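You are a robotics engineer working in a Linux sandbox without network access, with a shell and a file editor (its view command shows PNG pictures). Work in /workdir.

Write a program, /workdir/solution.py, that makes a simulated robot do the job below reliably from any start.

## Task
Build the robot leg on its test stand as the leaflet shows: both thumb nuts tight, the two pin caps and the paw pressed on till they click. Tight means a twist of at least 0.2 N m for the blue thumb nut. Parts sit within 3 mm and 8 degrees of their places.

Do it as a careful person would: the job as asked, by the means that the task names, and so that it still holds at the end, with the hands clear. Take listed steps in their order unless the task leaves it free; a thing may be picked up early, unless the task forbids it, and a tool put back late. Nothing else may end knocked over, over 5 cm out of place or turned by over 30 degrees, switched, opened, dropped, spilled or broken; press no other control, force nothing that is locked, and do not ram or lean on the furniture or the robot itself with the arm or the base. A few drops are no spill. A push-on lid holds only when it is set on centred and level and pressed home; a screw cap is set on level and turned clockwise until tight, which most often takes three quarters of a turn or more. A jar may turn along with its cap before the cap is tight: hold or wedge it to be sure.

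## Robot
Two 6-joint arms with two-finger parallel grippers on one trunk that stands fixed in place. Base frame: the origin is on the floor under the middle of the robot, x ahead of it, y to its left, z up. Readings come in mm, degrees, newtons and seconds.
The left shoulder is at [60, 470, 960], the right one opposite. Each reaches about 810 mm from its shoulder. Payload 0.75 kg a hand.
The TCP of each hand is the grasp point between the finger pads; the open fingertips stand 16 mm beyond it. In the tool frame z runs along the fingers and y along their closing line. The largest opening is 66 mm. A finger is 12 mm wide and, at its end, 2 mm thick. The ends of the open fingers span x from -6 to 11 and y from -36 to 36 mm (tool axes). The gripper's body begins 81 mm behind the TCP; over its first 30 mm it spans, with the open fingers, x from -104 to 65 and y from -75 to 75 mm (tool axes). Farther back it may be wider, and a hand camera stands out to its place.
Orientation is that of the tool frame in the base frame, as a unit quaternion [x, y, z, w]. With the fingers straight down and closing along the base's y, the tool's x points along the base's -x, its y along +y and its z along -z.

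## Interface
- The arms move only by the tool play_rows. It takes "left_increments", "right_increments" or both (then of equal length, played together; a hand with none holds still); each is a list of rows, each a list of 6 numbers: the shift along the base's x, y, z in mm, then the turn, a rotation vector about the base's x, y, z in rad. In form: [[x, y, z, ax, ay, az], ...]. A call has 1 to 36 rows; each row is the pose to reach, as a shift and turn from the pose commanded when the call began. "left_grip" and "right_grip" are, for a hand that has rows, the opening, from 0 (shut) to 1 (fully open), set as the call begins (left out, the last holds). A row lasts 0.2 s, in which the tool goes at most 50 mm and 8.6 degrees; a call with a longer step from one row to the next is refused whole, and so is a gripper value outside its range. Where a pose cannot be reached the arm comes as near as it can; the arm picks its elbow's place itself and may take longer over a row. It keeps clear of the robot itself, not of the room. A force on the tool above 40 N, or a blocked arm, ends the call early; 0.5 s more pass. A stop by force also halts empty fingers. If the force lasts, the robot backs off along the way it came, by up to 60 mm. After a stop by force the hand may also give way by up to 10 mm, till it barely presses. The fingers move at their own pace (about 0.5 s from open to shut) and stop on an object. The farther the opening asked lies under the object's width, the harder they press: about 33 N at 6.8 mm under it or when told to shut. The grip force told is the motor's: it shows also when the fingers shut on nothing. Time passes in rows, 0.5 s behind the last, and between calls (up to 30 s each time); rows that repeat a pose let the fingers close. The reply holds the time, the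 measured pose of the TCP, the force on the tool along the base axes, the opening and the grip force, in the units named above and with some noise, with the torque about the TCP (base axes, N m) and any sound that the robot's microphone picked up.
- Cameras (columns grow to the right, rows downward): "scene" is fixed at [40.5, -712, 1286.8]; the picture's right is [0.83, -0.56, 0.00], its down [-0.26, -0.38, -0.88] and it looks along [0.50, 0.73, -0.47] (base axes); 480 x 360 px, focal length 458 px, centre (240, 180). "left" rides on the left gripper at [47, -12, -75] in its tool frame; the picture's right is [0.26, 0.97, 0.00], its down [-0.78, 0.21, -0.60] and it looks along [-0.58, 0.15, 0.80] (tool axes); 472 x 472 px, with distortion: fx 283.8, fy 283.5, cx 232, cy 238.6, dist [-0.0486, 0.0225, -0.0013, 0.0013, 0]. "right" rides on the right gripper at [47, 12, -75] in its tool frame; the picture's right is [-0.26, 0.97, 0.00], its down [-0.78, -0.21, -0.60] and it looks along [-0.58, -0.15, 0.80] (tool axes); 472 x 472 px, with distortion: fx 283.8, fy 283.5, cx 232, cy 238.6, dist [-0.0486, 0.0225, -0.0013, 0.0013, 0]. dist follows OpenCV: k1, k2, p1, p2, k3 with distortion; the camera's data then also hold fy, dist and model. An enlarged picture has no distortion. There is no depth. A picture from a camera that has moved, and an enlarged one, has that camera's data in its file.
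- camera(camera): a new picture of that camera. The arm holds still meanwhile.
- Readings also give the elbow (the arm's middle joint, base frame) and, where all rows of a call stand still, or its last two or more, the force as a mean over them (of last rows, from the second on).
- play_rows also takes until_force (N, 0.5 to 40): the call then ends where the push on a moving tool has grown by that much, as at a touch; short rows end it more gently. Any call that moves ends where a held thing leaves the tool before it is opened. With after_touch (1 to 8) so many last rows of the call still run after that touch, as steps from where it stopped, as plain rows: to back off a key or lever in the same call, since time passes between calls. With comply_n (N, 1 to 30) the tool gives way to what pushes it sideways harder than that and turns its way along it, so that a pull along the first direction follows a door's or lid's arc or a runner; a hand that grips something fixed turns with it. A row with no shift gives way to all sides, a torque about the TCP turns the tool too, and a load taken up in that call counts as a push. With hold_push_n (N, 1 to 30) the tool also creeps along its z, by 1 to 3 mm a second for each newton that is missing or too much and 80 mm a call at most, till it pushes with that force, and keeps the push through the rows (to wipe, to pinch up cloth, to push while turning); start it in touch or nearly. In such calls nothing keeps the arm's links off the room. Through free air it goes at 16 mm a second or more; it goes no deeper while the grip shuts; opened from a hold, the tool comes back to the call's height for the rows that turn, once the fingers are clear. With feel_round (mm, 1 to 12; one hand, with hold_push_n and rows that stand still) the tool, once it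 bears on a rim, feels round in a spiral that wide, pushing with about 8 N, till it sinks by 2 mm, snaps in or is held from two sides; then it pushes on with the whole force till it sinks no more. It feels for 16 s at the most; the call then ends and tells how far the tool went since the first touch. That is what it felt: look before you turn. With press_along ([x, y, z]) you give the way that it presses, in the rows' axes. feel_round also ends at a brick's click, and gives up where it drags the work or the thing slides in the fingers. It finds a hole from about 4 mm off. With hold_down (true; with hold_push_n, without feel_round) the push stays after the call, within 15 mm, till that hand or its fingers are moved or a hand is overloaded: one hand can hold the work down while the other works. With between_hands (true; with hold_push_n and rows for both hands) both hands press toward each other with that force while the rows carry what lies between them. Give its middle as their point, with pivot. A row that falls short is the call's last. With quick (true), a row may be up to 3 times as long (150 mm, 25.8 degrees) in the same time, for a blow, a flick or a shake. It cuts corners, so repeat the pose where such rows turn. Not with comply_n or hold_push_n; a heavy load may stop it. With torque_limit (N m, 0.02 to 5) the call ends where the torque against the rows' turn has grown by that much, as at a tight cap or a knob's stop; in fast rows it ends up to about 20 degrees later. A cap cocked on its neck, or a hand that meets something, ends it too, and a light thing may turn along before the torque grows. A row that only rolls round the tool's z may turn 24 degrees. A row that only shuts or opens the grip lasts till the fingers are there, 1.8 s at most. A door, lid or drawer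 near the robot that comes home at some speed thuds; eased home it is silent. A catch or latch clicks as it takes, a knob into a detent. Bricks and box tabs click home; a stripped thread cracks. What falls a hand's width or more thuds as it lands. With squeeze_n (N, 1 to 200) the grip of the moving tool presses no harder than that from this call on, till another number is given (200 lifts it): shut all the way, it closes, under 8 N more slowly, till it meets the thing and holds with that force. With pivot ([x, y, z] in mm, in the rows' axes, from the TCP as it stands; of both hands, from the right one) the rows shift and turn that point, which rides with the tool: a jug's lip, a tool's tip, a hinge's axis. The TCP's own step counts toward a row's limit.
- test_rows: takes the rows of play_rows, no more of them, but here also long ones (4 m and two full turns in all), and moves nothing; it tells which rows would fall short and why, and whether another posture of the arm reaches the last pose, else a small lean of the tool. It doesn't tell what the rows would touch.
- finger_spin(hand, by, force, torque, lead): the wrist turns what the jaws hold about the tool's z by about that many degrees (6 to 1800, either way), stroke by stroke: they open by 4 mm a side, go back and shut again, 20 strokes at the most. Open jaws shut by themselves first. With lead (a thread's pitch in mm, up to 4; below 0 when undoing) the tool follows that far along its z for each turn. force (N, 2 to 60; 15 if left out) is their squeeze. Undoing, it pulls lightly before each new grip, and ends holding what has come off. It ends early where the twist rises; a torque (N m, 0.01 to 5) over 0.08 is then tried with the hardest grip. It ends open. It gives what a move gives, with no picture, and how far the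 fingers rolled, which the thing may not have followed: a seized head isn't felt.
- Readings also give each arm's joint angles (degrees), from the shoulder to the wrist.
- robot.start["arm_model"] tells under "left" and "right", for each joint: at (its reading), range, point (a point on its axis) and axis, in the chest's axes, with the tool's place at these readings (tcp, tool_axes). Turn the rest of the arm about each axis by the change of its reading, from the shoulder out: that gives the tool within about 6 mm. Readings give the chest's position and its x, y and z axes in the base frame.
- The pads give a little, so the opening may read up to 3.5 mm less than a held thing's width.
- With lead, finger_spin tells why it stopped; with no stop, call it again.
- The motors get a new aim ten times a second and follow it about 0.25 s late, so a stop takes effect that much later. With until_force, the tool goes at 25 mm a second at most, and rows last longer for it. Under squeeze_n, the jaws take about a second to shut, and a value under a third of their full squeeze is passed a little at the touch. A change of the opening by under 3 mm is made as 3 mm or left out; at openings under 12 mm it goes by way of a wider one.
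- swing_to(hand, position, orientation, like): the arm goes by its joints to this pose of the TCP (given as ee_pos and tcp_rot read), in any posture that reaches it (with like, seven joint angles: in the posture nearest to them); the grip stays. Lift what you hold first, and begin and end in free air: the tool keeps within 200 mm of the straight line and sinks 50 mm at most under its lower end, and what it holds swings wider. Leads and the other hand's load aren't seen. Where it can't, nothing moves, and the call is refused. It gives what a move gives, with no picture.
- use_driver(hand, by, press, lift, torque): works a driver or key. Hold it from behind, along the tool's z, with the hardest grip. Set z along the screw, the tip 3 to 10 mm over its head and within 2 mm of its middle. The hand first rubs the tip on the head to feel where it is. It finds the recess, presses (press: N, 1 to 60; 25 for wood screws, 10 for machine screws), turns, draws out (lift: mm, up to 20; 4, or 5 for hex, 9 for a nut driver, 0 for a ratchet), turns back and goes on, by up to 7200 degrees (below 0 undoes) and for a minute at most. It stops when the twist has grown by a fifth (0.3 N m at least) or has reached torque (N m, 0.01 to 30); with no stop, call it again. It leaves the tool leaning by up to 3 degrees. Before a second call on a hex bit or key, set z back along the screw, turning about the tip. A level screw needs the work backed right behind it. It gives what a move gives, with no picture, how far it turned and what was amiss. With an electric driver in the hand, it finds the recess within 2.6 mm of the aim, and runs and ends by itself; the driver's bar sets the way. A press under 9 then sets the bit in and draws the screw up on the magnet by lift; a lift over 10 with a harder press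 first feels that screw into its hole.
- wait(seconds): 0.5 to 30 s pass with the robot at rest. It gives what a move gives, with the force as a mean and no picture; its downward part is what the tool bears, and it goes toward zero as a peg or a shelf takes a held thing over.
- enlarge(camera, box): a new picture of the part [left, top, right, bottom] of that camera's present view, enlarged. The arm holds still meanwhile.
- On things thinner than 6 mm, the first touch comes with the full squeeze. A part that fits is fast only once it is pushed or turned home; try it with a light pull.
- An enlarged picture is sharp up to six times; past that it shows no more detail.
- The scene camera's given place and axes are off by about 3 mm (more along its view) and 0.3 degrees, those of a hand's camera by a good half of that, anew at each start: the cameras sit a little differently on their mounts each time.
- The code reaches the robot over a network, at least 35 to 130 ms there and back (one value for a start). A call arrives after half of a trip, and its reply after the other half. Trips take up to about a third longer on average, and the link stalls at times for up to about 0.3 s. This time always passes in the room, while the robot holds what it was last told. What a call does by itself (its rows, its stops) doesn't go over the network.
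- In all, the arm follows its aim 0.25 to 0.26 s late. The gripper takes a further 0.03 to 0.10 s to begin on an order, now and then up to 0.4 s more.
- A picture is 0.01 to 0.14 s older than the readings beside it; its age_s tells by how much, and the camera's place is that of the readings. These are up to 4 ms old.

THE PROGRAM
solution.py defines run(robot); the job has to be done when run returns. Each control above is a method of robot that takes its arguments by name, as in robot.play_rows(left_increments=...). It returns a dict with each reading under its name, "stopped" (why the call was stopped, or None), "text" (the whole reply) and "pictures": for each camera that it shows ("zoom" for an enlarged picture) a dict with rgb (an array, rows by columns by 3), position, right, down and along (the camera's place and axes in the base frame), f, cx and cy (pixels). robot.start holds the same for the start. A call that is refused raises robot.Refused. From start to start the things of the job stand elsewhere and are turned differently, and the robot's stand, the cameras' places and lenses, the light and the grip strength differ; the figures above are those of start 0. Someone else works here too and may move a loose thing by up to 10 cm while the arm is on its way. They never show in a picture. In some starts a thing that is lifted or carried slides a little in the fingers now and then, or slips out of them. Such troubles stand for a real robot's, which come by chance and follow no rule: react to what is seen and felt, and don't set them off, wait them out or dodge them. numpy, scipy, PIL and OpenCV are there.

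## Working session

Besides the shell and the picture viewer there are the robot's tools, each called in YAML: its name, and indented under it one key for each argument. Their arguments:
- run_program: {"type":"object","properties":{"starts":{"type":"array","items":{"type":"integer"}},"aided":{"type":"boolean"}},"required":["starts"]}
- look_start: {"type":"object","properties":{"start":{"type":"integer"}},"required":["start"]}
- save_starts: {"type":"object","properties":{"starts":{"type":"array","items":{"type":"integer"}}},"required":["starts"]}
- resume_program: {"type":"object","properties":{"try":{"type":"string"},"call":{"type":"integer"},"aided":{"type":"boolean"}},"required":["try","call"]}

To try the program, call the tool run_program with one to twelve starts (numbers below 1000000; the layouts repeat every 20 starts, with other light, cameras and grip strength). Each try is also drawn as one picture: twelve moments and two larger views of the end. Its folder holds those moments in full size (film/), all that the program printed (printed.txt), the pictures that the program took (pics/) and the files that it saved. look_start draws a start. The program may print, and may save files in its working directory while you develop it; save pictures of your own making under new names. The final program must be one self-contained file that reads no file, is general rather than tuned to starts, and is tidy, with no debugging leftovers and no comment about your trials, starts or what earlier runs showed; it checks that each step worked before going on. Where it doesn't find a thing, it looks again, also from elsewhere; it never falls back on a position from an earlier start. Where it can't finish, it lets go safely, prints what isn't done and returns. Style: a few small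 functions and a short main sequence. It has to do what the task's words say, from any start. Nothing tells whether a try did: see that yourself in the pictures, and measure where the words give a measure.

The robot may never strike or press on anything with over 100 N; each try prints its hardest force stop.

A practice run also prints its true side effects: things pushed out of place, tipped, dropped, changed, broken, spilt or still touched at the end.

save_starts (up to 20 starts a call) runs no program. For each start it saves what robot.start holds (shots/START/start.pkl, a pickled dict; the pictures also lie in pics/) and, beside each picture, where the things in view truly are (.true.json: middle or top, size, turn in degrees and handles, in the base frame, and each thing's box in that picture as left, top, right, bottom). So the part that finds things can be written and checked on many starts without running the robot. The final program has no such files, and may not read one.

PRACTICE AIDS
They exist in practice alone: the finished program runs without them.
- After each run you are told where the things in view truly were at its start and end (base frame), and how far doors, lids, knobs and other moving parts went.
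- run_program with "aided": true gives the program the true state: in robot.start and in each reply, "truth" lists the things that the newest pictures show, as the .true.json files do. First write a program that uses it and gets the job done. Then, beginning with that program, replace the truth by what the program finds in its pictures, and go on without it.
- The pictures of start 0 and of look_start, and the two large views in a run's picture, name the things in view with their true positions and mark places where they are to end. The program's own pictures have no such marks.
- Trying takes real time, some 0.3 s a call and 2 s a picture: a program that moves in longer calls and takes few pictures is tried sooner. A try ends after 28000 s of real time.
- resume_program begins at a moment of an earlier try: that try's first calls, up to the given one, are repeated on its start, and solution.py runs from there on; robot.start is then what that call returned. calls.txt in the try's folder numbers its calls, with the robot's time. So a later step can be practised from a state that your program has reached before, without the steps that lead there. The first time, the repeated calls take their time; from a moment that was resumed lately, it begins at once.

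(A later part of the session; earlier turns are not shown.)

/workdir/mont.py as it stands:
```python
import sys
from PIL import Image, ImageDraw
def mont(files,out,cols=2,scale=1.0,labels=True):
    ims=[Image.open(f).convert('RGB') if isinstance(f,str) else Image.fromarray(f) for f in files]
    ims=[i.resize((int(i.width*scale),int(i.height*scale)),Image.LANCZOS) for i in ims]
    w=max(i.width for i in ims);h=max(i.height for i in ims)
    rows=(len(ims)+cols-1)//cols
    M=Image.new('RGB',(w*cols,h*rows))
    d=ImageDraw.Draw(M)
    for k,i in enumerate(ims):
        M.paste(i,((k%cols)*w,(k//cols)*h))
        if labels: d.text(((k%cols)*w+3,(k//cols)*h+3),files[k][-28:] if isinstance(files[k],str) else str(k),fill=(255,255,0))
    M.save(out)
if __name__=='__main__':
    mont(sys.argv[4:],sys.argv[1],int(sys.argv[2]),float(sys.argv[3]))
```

View /workdir/runs/059_start170/film.png

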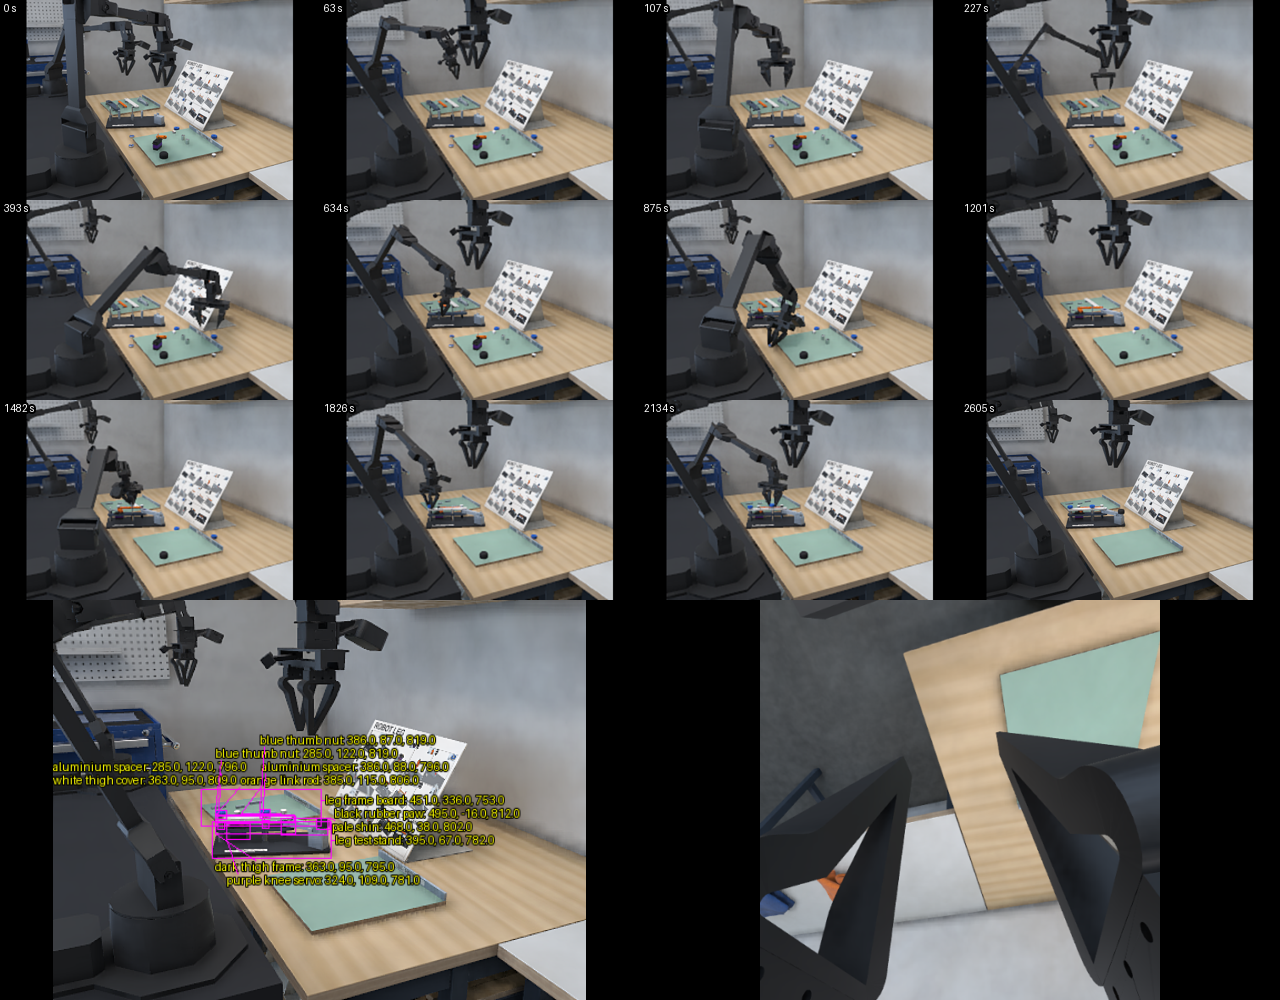

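```bash
cd /workdir; for s in 169 170 171 172 173 174; do echo == $s; cat runs/059_start$s/printed.txt | head -20; ls runs/059_start$s; done; ls runs/059_start170/film
```

```text
== 169
Trying again: the left arm stopped: stopped in row 6 (left hand): the held thing left the tool; the commanded pose is now the measured one.
Trying again: the cap is no longer where it was.
Trying again: the right arm stopped: out of reach.
calls.txt
film
film.png
pics
printed.txt
solution.py
== 170
calls.txt
film
film.png
pics
printed.txt
solution.py
== 171
Trying again: the paw is no longer where it was.
calls.txt
film
film.png
pics
printed.txt
solution.py
== 172
calls.txt
film
film.png
pics
printed.txt
solution.py
== 173
calls.txt
film
film.png
pics
printed.txt
solution.py
== 174
Trying again: the cap is no longer where it was.
calls.txt
film
film.png
pics
printed.txt
solution.py
00_0s.png
01_63s.png
02_107s.png
03_227s.png
04_393s.png
05_634s.png
06_875s.png
07_1201s.png
08_1482s.png
09_1826s.png
10_2134s.png
11_2605s.png
```

```bash
cd /workdir; ls runs/059_start170/pics | grep png | tail -12; python mont.py v/a.png 3 1 $(ls runs/059_start170/pics/*.png | tail -9)
```

```text
840_zoom.png
847_zoom.png
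855_zoom.png
858_zoom.png
859_zoom.png
873_zoom.png
877_zoom.png
967_zoom.png
971_zoom.png
986_zoom.png
990_zoom.png
994_zoom.png
```

View /workdir/v/a.png

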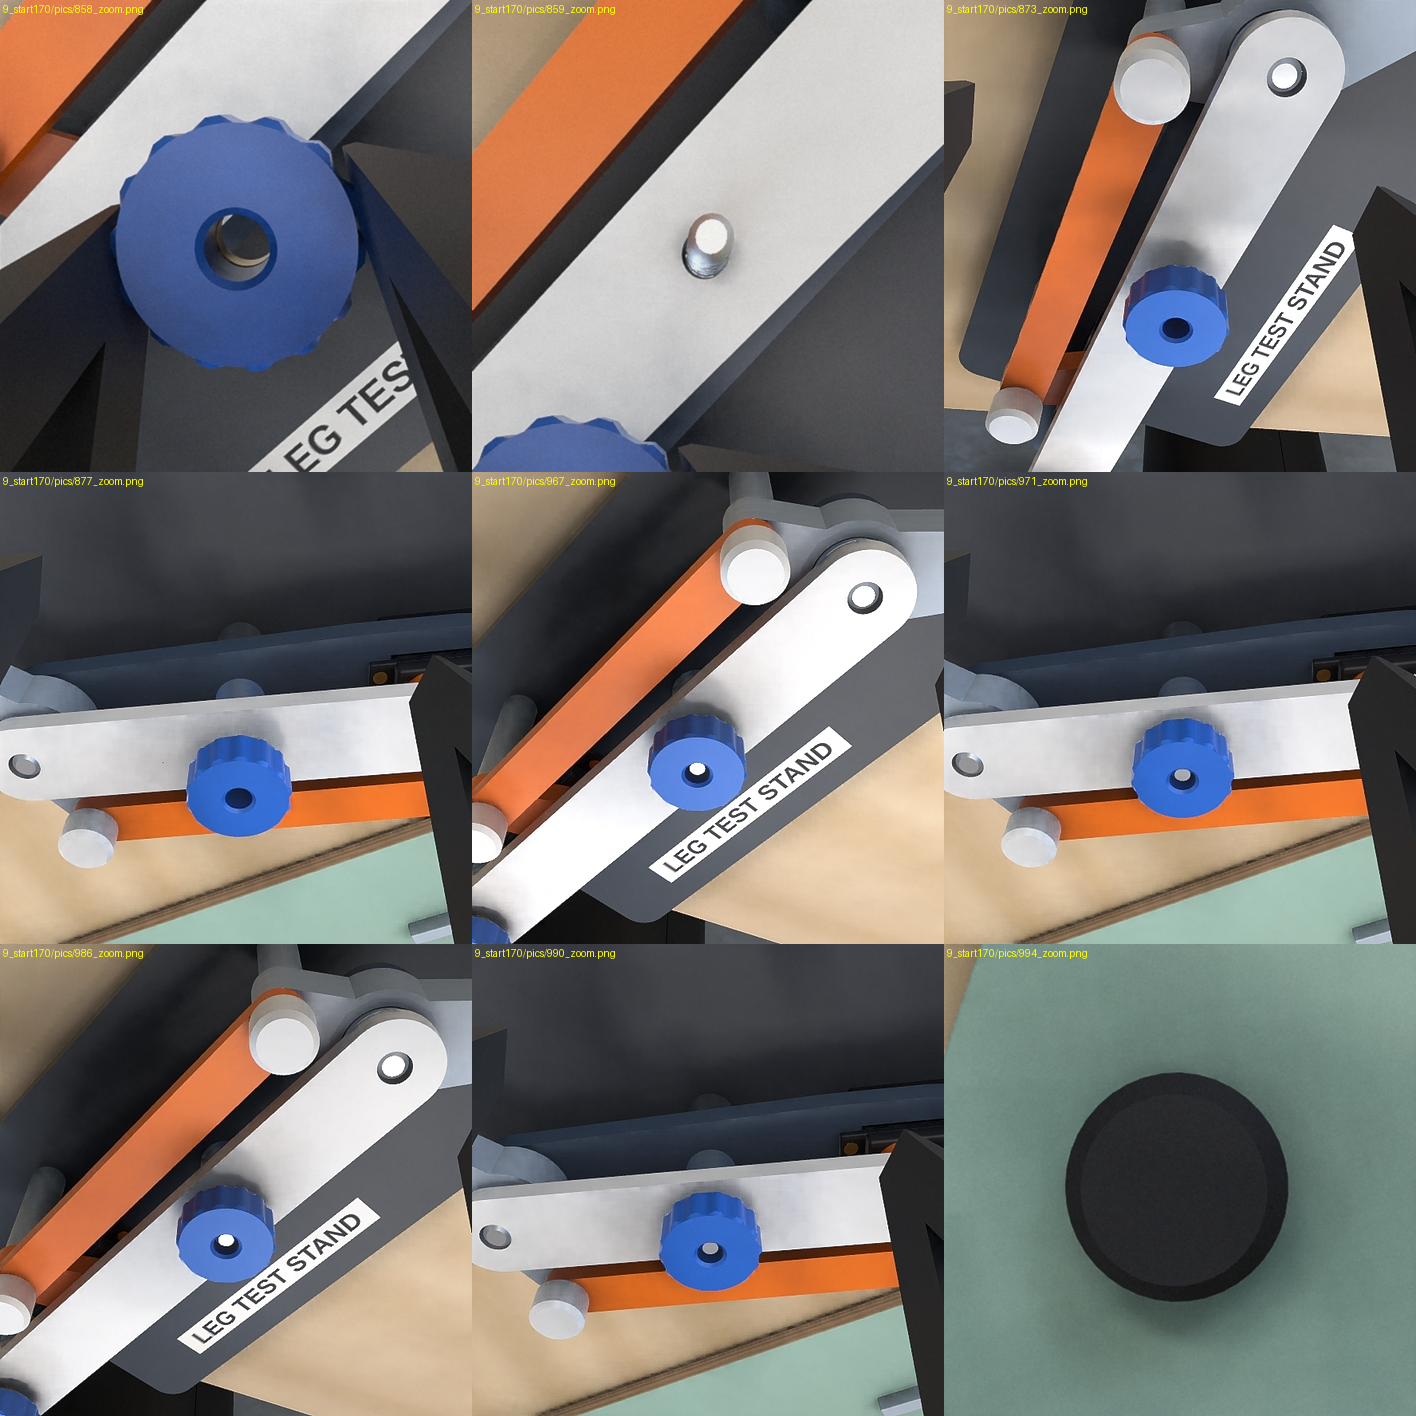

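```bash
cd /workdir; grep -n -i -E "left the tool|out of reach|thud|fall" runs/059_start169/calls.txt | cut -c1-300 | head; for s in 164 165 166 167 168 182; do grep -c -i -E "left the tool|thud" runs/058_start$s/calls.txt; done; for s in 169 170 171 172 173 174; do echo $s $(grep -c -i -E "left the tool|thud" runs/059_start$s/calls.txt); done; head -5 runs/059_start169/calls.txt | cut -c1-250
```

```text
0
0
0
0
0
0
169 0
170 0
171 0
172 0
173 0
174 0
1 2.6 s play_rows
2 7.0 s play_rows
3 8.0 s play_rows
4 8.0 s enlarge
5 12.4 s play_rows
```

run_program:
  starts: [175,176,177,178,179,180]

```text
start 175: the program ran to its end; ended at 2682 s after 1071 calls; force stops 0; side effects: none; picture: runs/060_start175/film.png
truly, at the start (base frame, mm): leg test stand middle [489.0, 105.0, 782.0], turned -90.0 degrees; dark thigh frame middle [355.0, 418.0, 776.0], turned -91.0 degrees; purple knee servo middle [481.0, -168.0, 773.0], turned 32.0 degrees; orange crank middle [337.0, -154.0, 761.0], turned -160.0 degrees; small knee bearing middle [457.0, -222.0, 754.0], turned -167.0 degrees; small knee bearing middle [426.0, -102.0, 754.0], turned 67.0 degrees; pale shin middle [545.0, 411.0, 765.0], turned -51.0 degrees; orange link rod middle [413.0, 416.0, 762.0], turned -91.0 degrees; aluminium spacer middle [326.0, -106.0, 761.0], turned -174.0 degrees; aluminium spacer middle [374.0, -43.0, 750.0], turned -115.0 degrees; white thigh cover middle [469.0, 415.0, 762.0], turned -91.0 degrees; white pin cap middle [329.0, -6.0, 745.0], turned 179.0 degrees; white pin cap middle [317.0, -288.0, 756.0], turned 78.0 degrees; blue thumb nut middle [535.0, -89.0, 758.0], turned -65.0 degrees; blue thumb nut middle [617.0, -238.0, 747.0], turned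 106.0 degrees; black rubber paw middle [438.0, -303.0, 760.0], turned -67.0 degrees
truly, at the end (base frame, mm): leg test stand middle [488.0, 106.0, 782.0], turned -90.0 degrees; dark thigh frame middle [505.0, 145.0, 795.0], turned -90.0 degrees; purple knee servo middle [505.0, 187.0, 781.0], turned -89.0 degrees; small knee bearing middle [505.0, 62.0, 800.0], turned 1.0 degrees; pale shin middle [484.0, 27.0, 802.0], turned -89.0 degrees; orange link rod middle [530.0, 132.0, 806.0], turned 90.0 degrees; aluminium spacer middle [505.0, 121.0, 796.0], turned -110.0 degrees; aluminium spacer middle [505.0, 228.0, 796.0], turned 96.0 degrees; white thigh cover middle [505.0, 145.0, 809.0], turned -90.0 degrees; white pin cap middle [530.0, 74.0, 815.0], turned -104.0 degrees; white pin cap middle [530.0, 189.0, 815.0], turned -43.0 degrees; blue thumb nut middle [505.0, 121.0, 819.0], turned 147.0 degrees; blue thumb nut middle [505.0, 228.0, 819.0], turned -112.0 degrees; black rubber paw middle [442.0, -17.0, 812.0], turned 125.0 degrees; leg frame board middle [457.0, 415.0, 753.0], turned -91.0 degrees

start 176: the program ran to its end; ended at 2867 s after 1062 calls; force stops 0; side effects: none; picture: runs/060_start176/film.png
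truly, at the start (base frame, mm): leg test stand middle [460.0, 72.0, 782.0], turned -168.0 degrees; dark thigh frame middle [347.0, 349.0, 776.0], turned -88.0 degrees; purple knee servo middle [413.0, -279.0, 773.0], turned 79.0 degrees; orange crank middle [309.0, -287.0, 759.0], turned 88.0 degrees; small knee bearing middle [510.0, -178.0, 754.0], turned 106.0 degrees; small knee bearing middle [309.0, -123.0, 750.0], turned 68.0 degrees; pale shin middle [537.0, 352.0, 765.0], turned -48.0 degrees; orange link rod middle [405.0, 350.0, 762.0], turned -88.0 degrees; aluminium spacer middle [512.0, -130.0, 761.0], turned -165.0 degrees; aluminium spacer middle [390.0, -216.0, 761.0], turned 96.0 degrees; white thigh cover middle [461.0, 353.0, 762.0], turned -88.0 degrees; white pin cap middle [302.0, -66.0, 745.0], turned -20.0 degrees; white pin cap middle [394.0, -354.0, 756.0], turned -126.0 degrees; blue thumb nut middle [566.0, -101.0, 747.0], turned -92.0 degrees; blue thumb nut middle [568.0, -306.0, 758.0], turned -128.0 degrees; black rubber paw middle [306.0, -341.0, 756.0], turned -113.0 degrees
truly, at the end (base frame, mm): leg test stand middle [461.0, 72.0, 782.0], turned -168.0 degrees; dark thigh frame middle [502.0, 63.0, 795.0], turned -168.0 degrees; purple knee servo middle [542.0, 72.0, 781.0], turned -168.0 degrees; small knee bearing middle [420.0, 46.0, 800.0], turned 11.0 degrees; pale shin middle [382.0, 61.0, 802.0], turned -169.0 degrees; orange link rod middle [492.0, 36.0, 806.0], turned -168.0 degrees; aluminium spacer middle [584.0, 80.0, 796.0], turned 54.0 degrees; white thigh cover middle [503.0, 63.0, 809.0], turned -169.0 degrees; white pin cap middle [436.0, 24.0, 815.0], turned 35.0 degrees; white pin cap middle [549.0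, 47.0, 815.0], turned 74.0 degrees; blue thumb nut middle [479.0, 58.0, 819.0], turned -167.0 degrees; blue thumb nut middle [584.0, 80.0, 819.0], turned 176.0 degrees; black rubber paw middle [332.0, 95.0, 812.0], turned 138.0 degrees; leg frame board middle [449.0, 352.0, 753.0], turned -88.0 degrees

start 177: the program ran to its end; ended at 2735 s after 1083 calls; force stops 0; side effects: none; picture: runs/060_start177/film.png
truly, at the start (base frame, mm): leg test stand middle [488.0, 167.0, 782.0], turned -3.0 degrees; dark thigh frame middle [399.0, 443.0, 776.0], turned -97.0 degrees; purple knee servo middle [341.0, -165.0, 762.0], turned 122.0 degrees; orange crank middle [431.0, -41.0, 761.0], turned 72.0 degrees; small knee bearing middle [518.0, -23.0, 754.0], turned -117.0 degrees; small knee bearing middle [509.0, -157.0, 754.0], turned 89.0 degrees; pale shin middle [587.0, 419.0, 765.0], turned -57.0 degrees; orange link rod middle [456.0, 436.0, 762.0], turned -97.0 degrees; aluminium spacer middle [414.0, 31.0, 750.0], turned 42.0 degrees; aluminium spacer middle [428.0, -104.0, 761.0], turned -119.0 degrees; white thigh cover middle [512.0, 430.0, 762.0], turned -97.0 degrees; white pin cap middle [350.0, -73.0, 745.0], turned 94.0 degrees; white pin cap middle [356.0, -233.0, 748.0], turned 91.0 degrees; blue thumb nut middle [676.0, -112.0, 747.0], turned 49.0 degrees; blue thumb nut middle [621.0, -259.0, 758.0], turned -77.0 degrees; black rubber paw middle [510.0, -280.0, 756.0], turned -7.0 degrees
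truly, at the end (base frame, mm): leg test stand middle [486.0, 167.0, 782.0], turned -3.0 degrees; dark thigh frame middle [449.0, 186.0, 795.0], turned -3.0 degrees; purple knee servo middle [407.0, 188.0, 781.0], turned -2.0 degrees; orange crank middle [413.0, 200.0, 805.0], turned -3.0 degrees; pale shin middle [566.0, 159.0, 802.0], turned -2.0 degrees; orange link rod middle [464.0, 211.0, 806.0], turned -3.0 degrees; aluminium spacer middle [473.0, 185.0, 796.0], turned -142.0 degrees; aluminium spacer middle [366.0, 191.0, 796.0], turned 6.0 degrees; white thigh cover middle [449.0, 186.0, 809.0], turned -3.0 degrees; white pin cap middle [407.0, 214.0, 815.0], turned -111.0 degrees; white pin cap middle [521.0, 208.0, 815.0], turned -140.0 degrees; blue thumb nut middle [472.0, 185.0, 819.0], turned -56.0 degrees; blue thumb nut middle [365.0, 190.0, 819.0], turned 59.0 degrees; black rubber paw middle [606.0, 115.0, 812.0], turned 134.0 degrees; leg frame board middle [500.0, 431.0, 753.0], turned -97.0 degrees

start 178: the program ran to its end; ended at 2902 s after 1161 calls; force stops 0; side effects: none; picture: runs/060_start178/film.png
truly, at the start (base frame, mm): leg test stand middle [519.0, 81.0, 782.0], turned -16.0 degrees; dark thigh frame middle [402.0, 378.0, 776.0], turned -98.0 degrees; purple knee servo middle [372.0, -147.0, 773.0], turned 41.0 degrees; orange crank middle [432.0, -236.0, 761.0], turned 1.0 degrees; small knee bearing middle [479.0, -170.0, 754.0], turned 17.0 degrees; small knee bearing middle [564.0, -130.0, 754.0], turned 87.0 degrees; pale shin middle [589.0, 349.0, 765.0], turned -58.0 degrees; orange link rod middle [459.0, 369.0, 762.0], turned -98.0 degrees; aluminium spacer middle [511.0, -117.0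, 761.0], turned -108.0 degrees; aluminium spacer middle [348.0, -52.0, 750.0], turned -59.0 degrees; white thigh cover middle [515.0, 362.0, 762.0], turned -98.0 degrees; white pin cap middle [374.0, -197.0, 756.0], turned -167.0 degrees; white pin cap middle [467.0, -343.0, 756.0], turned 173.0 degrees; blue thumb nut middle [611.0, -169.0, 758.0], turned 161.0 degrees; blue thumb nut middle [639.0, -255.0, 758.0], turned -130.0 degrees; black rubber paw middle [392.0, -318.0, 760.0], turned -29.0 degrees
truly, at the end (base frame, mm): leg test stand middle [519.0, 81.0, 782.0], turned -16.0 degrees; dark thigh frame middle [486.0, 107.0, 795.0], turned -16.0 degrees; purple knee servo middle [446.0, 119.0, 781.0], turned -15.0 degrees; pale shin middle [595.0, 55.0, 802.0], turned -16.0 degrees; orange link rod middle [508.0, 128.0, 806.0], turned 164.0 degrees; aluminium spacer middle [406.0, 130.0, 796.0], turned -130.0 degrees; aluminium spacer middle [509.0, 101.0, 796.0], turned -83.0 degrees; white thigh cover middle [487.0, 107.0, 809.0], turned -16.0 degrees; blue thumb nut middle [406.0, 130.0, 819.0], turned 146.0 degrees; blue thumb nut middle [509.0, 101.0, 819.0], turned -36.0 degrees; black rubber paw middle [624.0, 2.0, 812.0], turned -146.0 degrees; leg frame board middle [503.0, 363.0, 753.0], turned -98.0 degrees

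start 179: the program ran to its end; ended at 3335 s after 1256 calls; force stops 0; side effects: none; picture: runs/060_start179/film.png
truly, at the start (base frame, mm): leg test stand middle [439.0, 69.0, 782.0], turned -167.0 degrees; dark thigh frame middle [353.0, 346.0, 776.0], turned -90.0 degrees; purple knee servo middle [409.0, -79.0, 765.0], turned 89.0 degrees; orange crank middle [369.0, -272.0, 761.0], turned -76.0 degrees; small knee bearing middle [294.0, -146.0, 743.0], turned -46.0 degrees; small knee bearing middle [509.0, -183.0, 754.0], turned 91.0 degrees; pale shin middle [543.0, 343.0, 765.0], turned -50.0 degrees; orange link rod middle [411.0, 345.0, 762.0], turned -90.0 degrees; aluminium spacer middle [423.0, -310.0, 761.0], turned 59.0 degrees; aluminium spacer middle [497.0, -125.0, 761.0], turned -108.0 degrees; white thigh cover middle [467.0, 346.0, 762.0], turned -90.0 degrees; white pin cap middle [460.0, -183.0, 756.0], turned 119.0 degrees; white pin cap middle [573.0, -377.0, 748.0], turned -2.0 degrees; blue thumb nut middle [630.0, -191.0, 747.0], turned -44.0 degrees; blue thumb nut middle [624.0, -259.0, 747.0], turned 163.0 degrees; black rubber paw middle [342.0, -347.0, 760.0], turned -71.0 degrees
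truly, at the end (base frame, mm): leg test stand middle [441.0, 68.0, 782.0], turned -167.0 degrees; dark thigh frame middle [482.0, 60.0, 795.0], turned -167.0 degrees; purple knee servo middle [522.0, 70.0, 781.0], turned -167.0 degrees; small knee bearing middle [401.0, 42.0, 800.0], turned 162.0 degrees; pale shin middle [362.0, 55.0, 802.0], turned -168.0 degrees; orange link rod middle [474.0, 32.0, 806.0], turned -167.0 degrees; aluminium spacer middle [564.0, 78.0, 796.0], turned 2.0 degrees; white thigh cover middle [482.0, 60.0, 809.0], turned -167.0 degrees; white pin cap middle [529.0, 45.0, 815.0], turned -130.0 degrees; white pin cap middle [417.0, 19.0, 815.0], turned -157.0 degrees; blue thumb nut middle [563.0, 78.0, 819.0], turned -33.0 degrees; blue thumb nut middle [459.0, 55.0, 819.0], turned 74.0 degrees; black rubber paw middle [312.0, 88.0, 812.0], turned 112.0 degrees; leg frame board middle [455.0, 345.0, 753.0], turned -90.0 degrees

start 180: the program ran to its end; ended at 3116 s after 1162 calls; force stops 0; side effects: none; picture: runs/060_start180/film.png
truly, at the start (base frame, mm): leg test stand middle [461.0, 93.0, 782.0], turned 134.0 degrees; dark thigh frame middle [396.0, 402.0, 776.0], turned -91.0 degrees; purple knee servo middle [420.0, -99.0, 773.0], turned 33.0 degrees; orange crank middle [543.0, -198.0, 761.0], turned -101.0 degrees; small knee bearing middle [411.0, -228.0, 754.0], turned -95.0 degrees; small knee bearing middle [556.0, -109.0, 754.0], turned 81.0 degrees; pale shin middle [586.0, 397.0, 765.0], turned -51.0 degrees; orange link rod middle [454.0, 401.0, 762.0], turned -91.0 degrees; aluminium spacer middle [495.0, -124.0, 761.0], turned 29.0 degrees; aluminium spacer middle [344.0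, -158.0, 747.0], turned 90.0 degrees; white thigh cover middle [510.0, 401.0, 762.0], turned -91.0 degrees; white pin cap middle [487.0, -261.0, 756.0], turned -2.0 degrees; white pin cap middle [403.0, -312.0, 756.0], turned 71.0 degrees; blue thumb nut middle [658.0, -57.0, 747.0], turned -80.0 degrees; blue thumb nut middle [662.0, -259.0, 747.0], turned 18.0 degrees; black rubber paw middle [450.0, -329.0, 756.0], turned -151.0 degrees
truly, at the end (base frame, mm): leg test stand middle [459.0, 92.0, 782.0], turned 134.0 degrees; dark thigh frame middle [474.0, 52.0, 795.0], turned 134.0 degrees; purple knee servo middle [502.0, 23.0, 781.0], turned 134.0 degrees; small knee bearing middle [416.0, 113.0, 800.0], turned 135.0 degrees; pale shin middle [407.0, 153.0, 802.0], turned 135.0 degrees; orange link rod middle [446.0, 45.0, 806.0], turned 134.0 degrees; aluminium spacer middle [531.0, -8.0, 796.0], turned 129.0 degrees; aluminium spacer middle [458.0, 69.0, 796.0], turned -168.0 degrees; white thigh cover middle [473.0, 53.0, 809.0], turned 134.0 degrees; white pin cap middle [485.0, 4.0, 815.0], turned -157.0 degrees; white pin cap middle [406.0, 87.0, 815.0], turned -67.0 degrees; blue thumb nut middle [457.0, 69.0, 819.0], turned -131.0 degrees; blue thumb nut middle [531.0, -8.0, 819.0], turned -140.0 degrees; black rubber paw middle [408.0, 213.0, 812.0], turned 155.0 degrees; leg frame board middle [498.0, 400.0, 753.0], turned -91.0 degrees
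```

```bash
cd /workdir; python mont.py v/a.png 4 0.7 $(ls runs/060_start178/pics/*.png | tail -8); ls runs/059_start169/pics/*.png | wc -l; grep -n "def \|^class " solution.py | sed -n 1,200p | cut -c1-110
```

```text
202
25:def unit(v):
29:def pose(p=(0, 0, 0), R=np.eye(3)):
35:def rot(vector):
39:def rotvec(R):
43:def flat(x, y, z, yaw=0):
47:def apply(T, points):
51:def moved(T, step):
56:def raised(T, height):
60:def gap(A, B):
65:def about(point, turn):
70:def swing(a, b):
79:def ring(r, z, x=0, y=0, n=36, start=0):
84:def lathe(profile, x=0, y=0, n=36):
88:def pin(r, z0, z1, x=0, y=0, chamfer=1):
92:def rect(x0, x1, y0, y1, z=0):
96:def slab(z0, z1, *outlines):
101:def span(planes, points, eye, margin):
109:class Shape:
112:    def __init__(self, solids, marks=(), holes=(), spacing=1.):
149:    def distance(self, points):
153:    def inside(self, points, margin=0.):
156:    def hides(self, points, eye, margin):
169:    def outline(self, eye):
185:def forward(q):
197:def backward(T):
211:class Trouble(Exception):
215:def camera_pose(picture):
220:class Arm:
223:    def __init__(self, robot, side):
235:    def note(self, reply):
242:    def base(self):
246:    def mount(self):
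249:    def tool(self, q=None):
253:    def joints(self, T):
257:    def slopes(self, q, point):
259:        def at_point(steps, origin):
266:    def sag(self, q):
269:    def resting(self):
273:    def play(self, aims, grip=None, **options):
293:    def anchor(self):
304:    def follow(self, poses, grip=None, learn=True, **options):
317:    def move(self, T, pace=10, **options):
324:    def bear(self, T, push, radius=0., rows=10):
335:    def settle(self, T, points=((0, 0, 13),), within=.5, tries=6):
344:    def grip(self, opening, rows=4, **options):
348:    def look(self, points=None):
362:class View:
365:    def __init__(self, picture, arm):
373:    def place(self):
379:    def foreseen(cls, arm, tool):
387:    def project(self, points):
391:    def rays(self, pixels):
395:    def on_level(self, pixels, z):
399:    def sample(self, pixels, blur=1.):
406:    def shows(self, points, screens=(), border=4):
415:def gain(light):
420:class Edges:
423:    def __init__(self, view, shape, T, reach, screens=(), most=500):
451:    def match(self, T, tolerance):
464:def spread(shift, turn):
469:class Fit:
475:    def __init__(self, shape, guess, views, prior, reach=4., screens=(), finest=.15, frame=None, start=Non
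497:def ridges(view, step):
508:def sweep(view, shape, guesses, reach, screens=()):
528:def locate(view, shape, guess, prior, reach, screens=(), frame=None):
535:def agree(shape, guess, views, prior, screens):
550:def disc(colour, r, z, x=0, y=0, facing=1):
554:def block(colour, x0, x1, y0, y1, z0, z1, T=np.eye(4)):
558:def barrel(colour, r, height, low, high):
562:def bore(r, z0, z1, x=0, n=24, start=0):
620:def fingers(opening):
636:def tones(rgb):
641:def board_green(views):
651:def paint(view, shape, T, shrink=1):
667:def colour_map(view):
683:def unexplained(view, known):
702:def worth(colour):
709:def match(view, layers, shape, guesses, reach, shrink=1):
741:class Overview(View):
744:    def __init__(self, views, known=(), grain=4):
757:    def layers(self, height):
766:    def find(self, shape, x, y, reach, yaws, heights=(8,)):
771:def recognise(kind, views, point, known, ground, hints=()):
777:    def unsupported(T):
781:    def cross(one, other):
787:    def rate(guesses, reach, by_edges=kind.round):
794:    def refine(T, steps, reach, by_edges=kind.round):
800:    def polish(T, turn, bonus=1):
831:class Thing:
834:    def __init__(self, name, shape, T=None):
838:def sight(views, landmarks, search):
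856:def calibrate(arms, landmarks, sightings):
883:def turns(axis, step, point=(0, 0, 0)):
887:class Kind:
894:    def __init__(self, shape, pinches, twins=np.eye(4)[None], spare=()):
925:    def angle(self, A, B):
930:    def rests(self, T):
944:    def clears_hand(self, grip, width):
950:def either_side(shape, twins=np.eye(4)[None]):
979:class Ground:
983:    def __init__(self, things):
1002:    def depths(self, T, points, margins):
1010:    def crowding(self, T, widths, slack, drop=0):
1023:def strain(arm, T):
1037:def options(arms, ground, kind, T, grips, widths, drop=0):
1071:class Part(Thing):
1074:    def __init__(self, name):
1080:def padded(points, margin):
1084:def bulk(arm):
1089:def viewing(arm, point, distance, roll, lean, ray=(-.27, 0, 1)):
1096:class Cell:
1099:    def __init__(self, robot, names):
1107:    def known(self, without=None):
1110:    def ground(self, without=None):
1113:    def screens(self, without=None):
1116:    def clicks(self):
1119:    def park(self, arm):
1124:    def travel(self, arm, T, grip=None, park=False):
1132:        def rise(tool):
1135:        def joints(tool):
1146:    def overlook(self):
1156:    def landmarks(self):
1174:    def survey(self):
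1192:    def observe(self, points, other=None, without=None):
1207:        def cost(choice):
1216:    def observe_twice(self, points, without=None):
1220:    def track_stand(self, views):
1230:    def find_stand(self):
1234:    def take_stock(self, views):
1255:    def identify(self, parts, shape, T):
1270:    def accept(self, score, T, part, least):
1279:    def find(self, name):
1293:    def resting_places(self, part, ground):
1318:    def route(self, part, goal, drop):
1322:        def costs(T, drop=0):
1347:    def touch(self, points, opening):
1363:    def make_room(self, part):
1375:    def measure(self, arm, thing, shift, turn, reach, around=None):
1383:    def measure_in_hand(self, arm):
1399:    def vantage(self, arm, hover, targets):
1401:        def sees(tool):
1417:    def pick(self, arm, part, tool, grip):
1439:    def hold_at(self, arm, goal, drop):
1445:    def let_go(self, arm):
1450:    def put_down(self, arm, places):
1467:    def fetch(self, name, place):
1478:    def free_hands(self):
1491:class Step:
1494:    def __init__(self, name, x, y, z, entry, *guides):
1524:def aim(cell, arm, step):
1544:def offset(arm, tool, points):
1549:def slide_in(arm, step, tool, points):
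1569:def lower(arm, tool, points, floor):
1583:def press(arm, most):
1593:def insert(cell, arm, step):
1609:def inspect(cell, part, step):
1632:def poke(cell, part, point, push):
1640:def plan_strokes(cell, part, T):
1661:def twist(cell, part, step, height):
1667:    def at(angle, done):
1686:def seat(cell, part, step, clicks=0):
1713:def recover(cell, step):
1722:def carry_out(cell, step):
1742:def run(robot):
```

View /workdir/v/a.png

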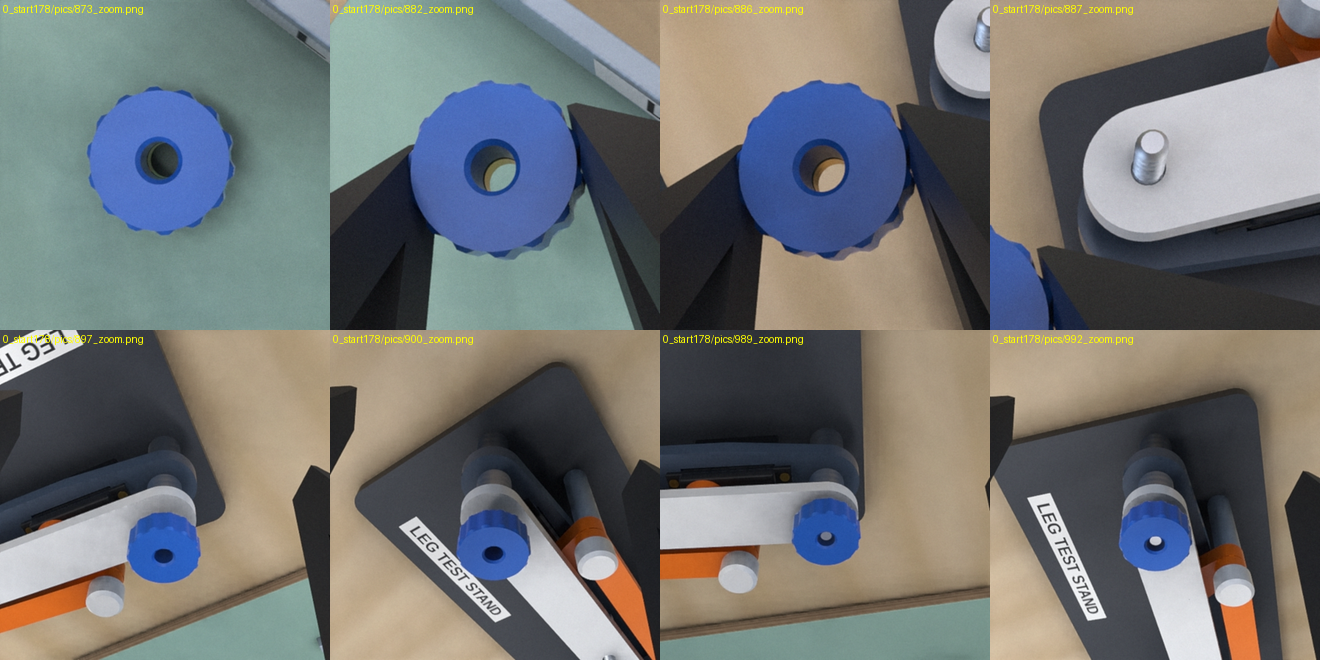

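View /workdir/runs/059_start169/film.png

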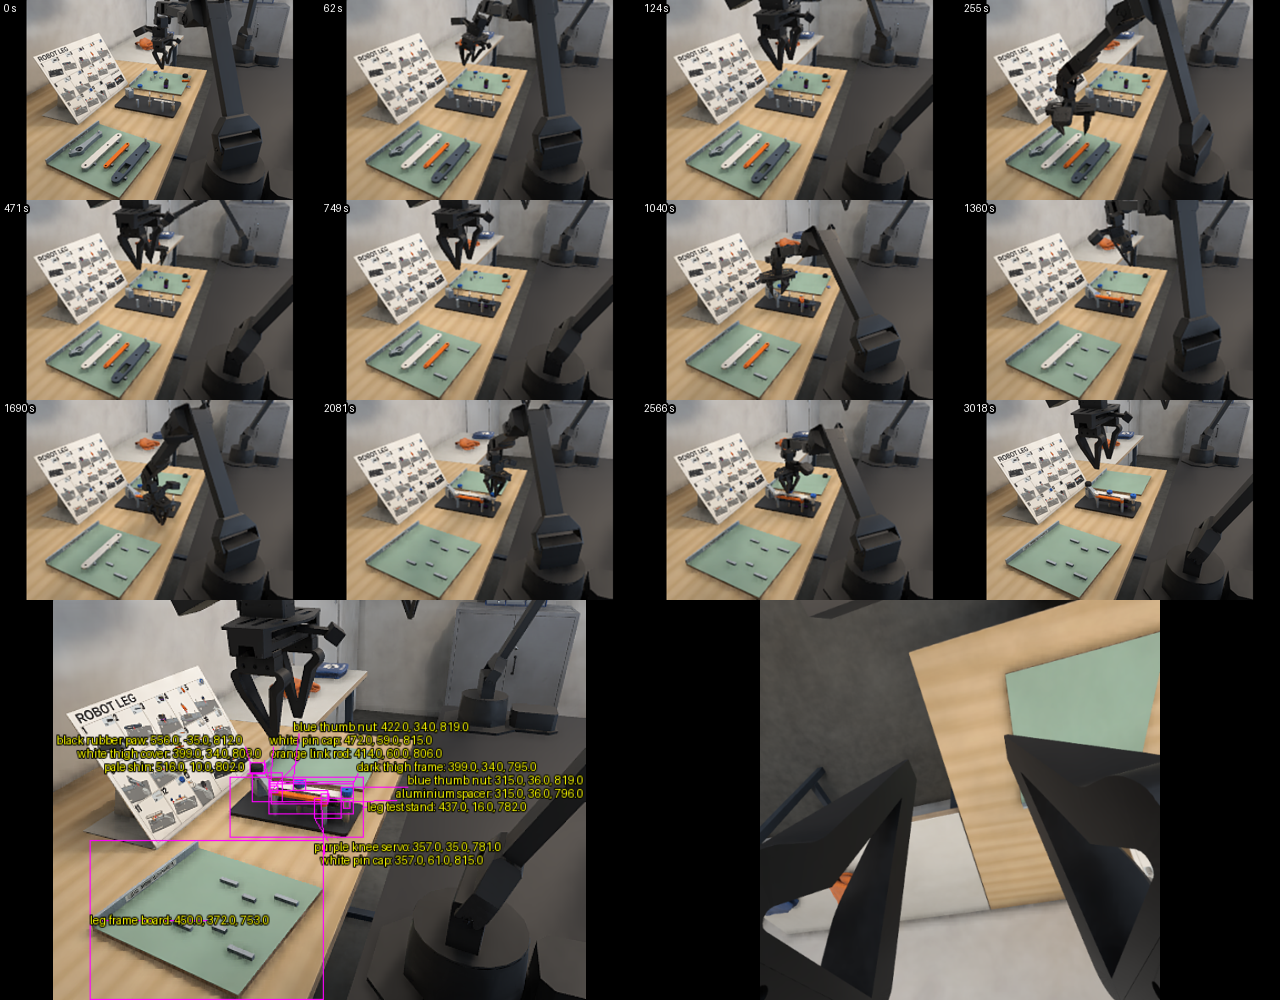

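```bash
cd /workdir; python mont.py v/a.png 4 0.7 $(ls runs/060_start178/pics/*.png | sort -t/ -k4 -n | tail -12)
```

```text
(no output)
```

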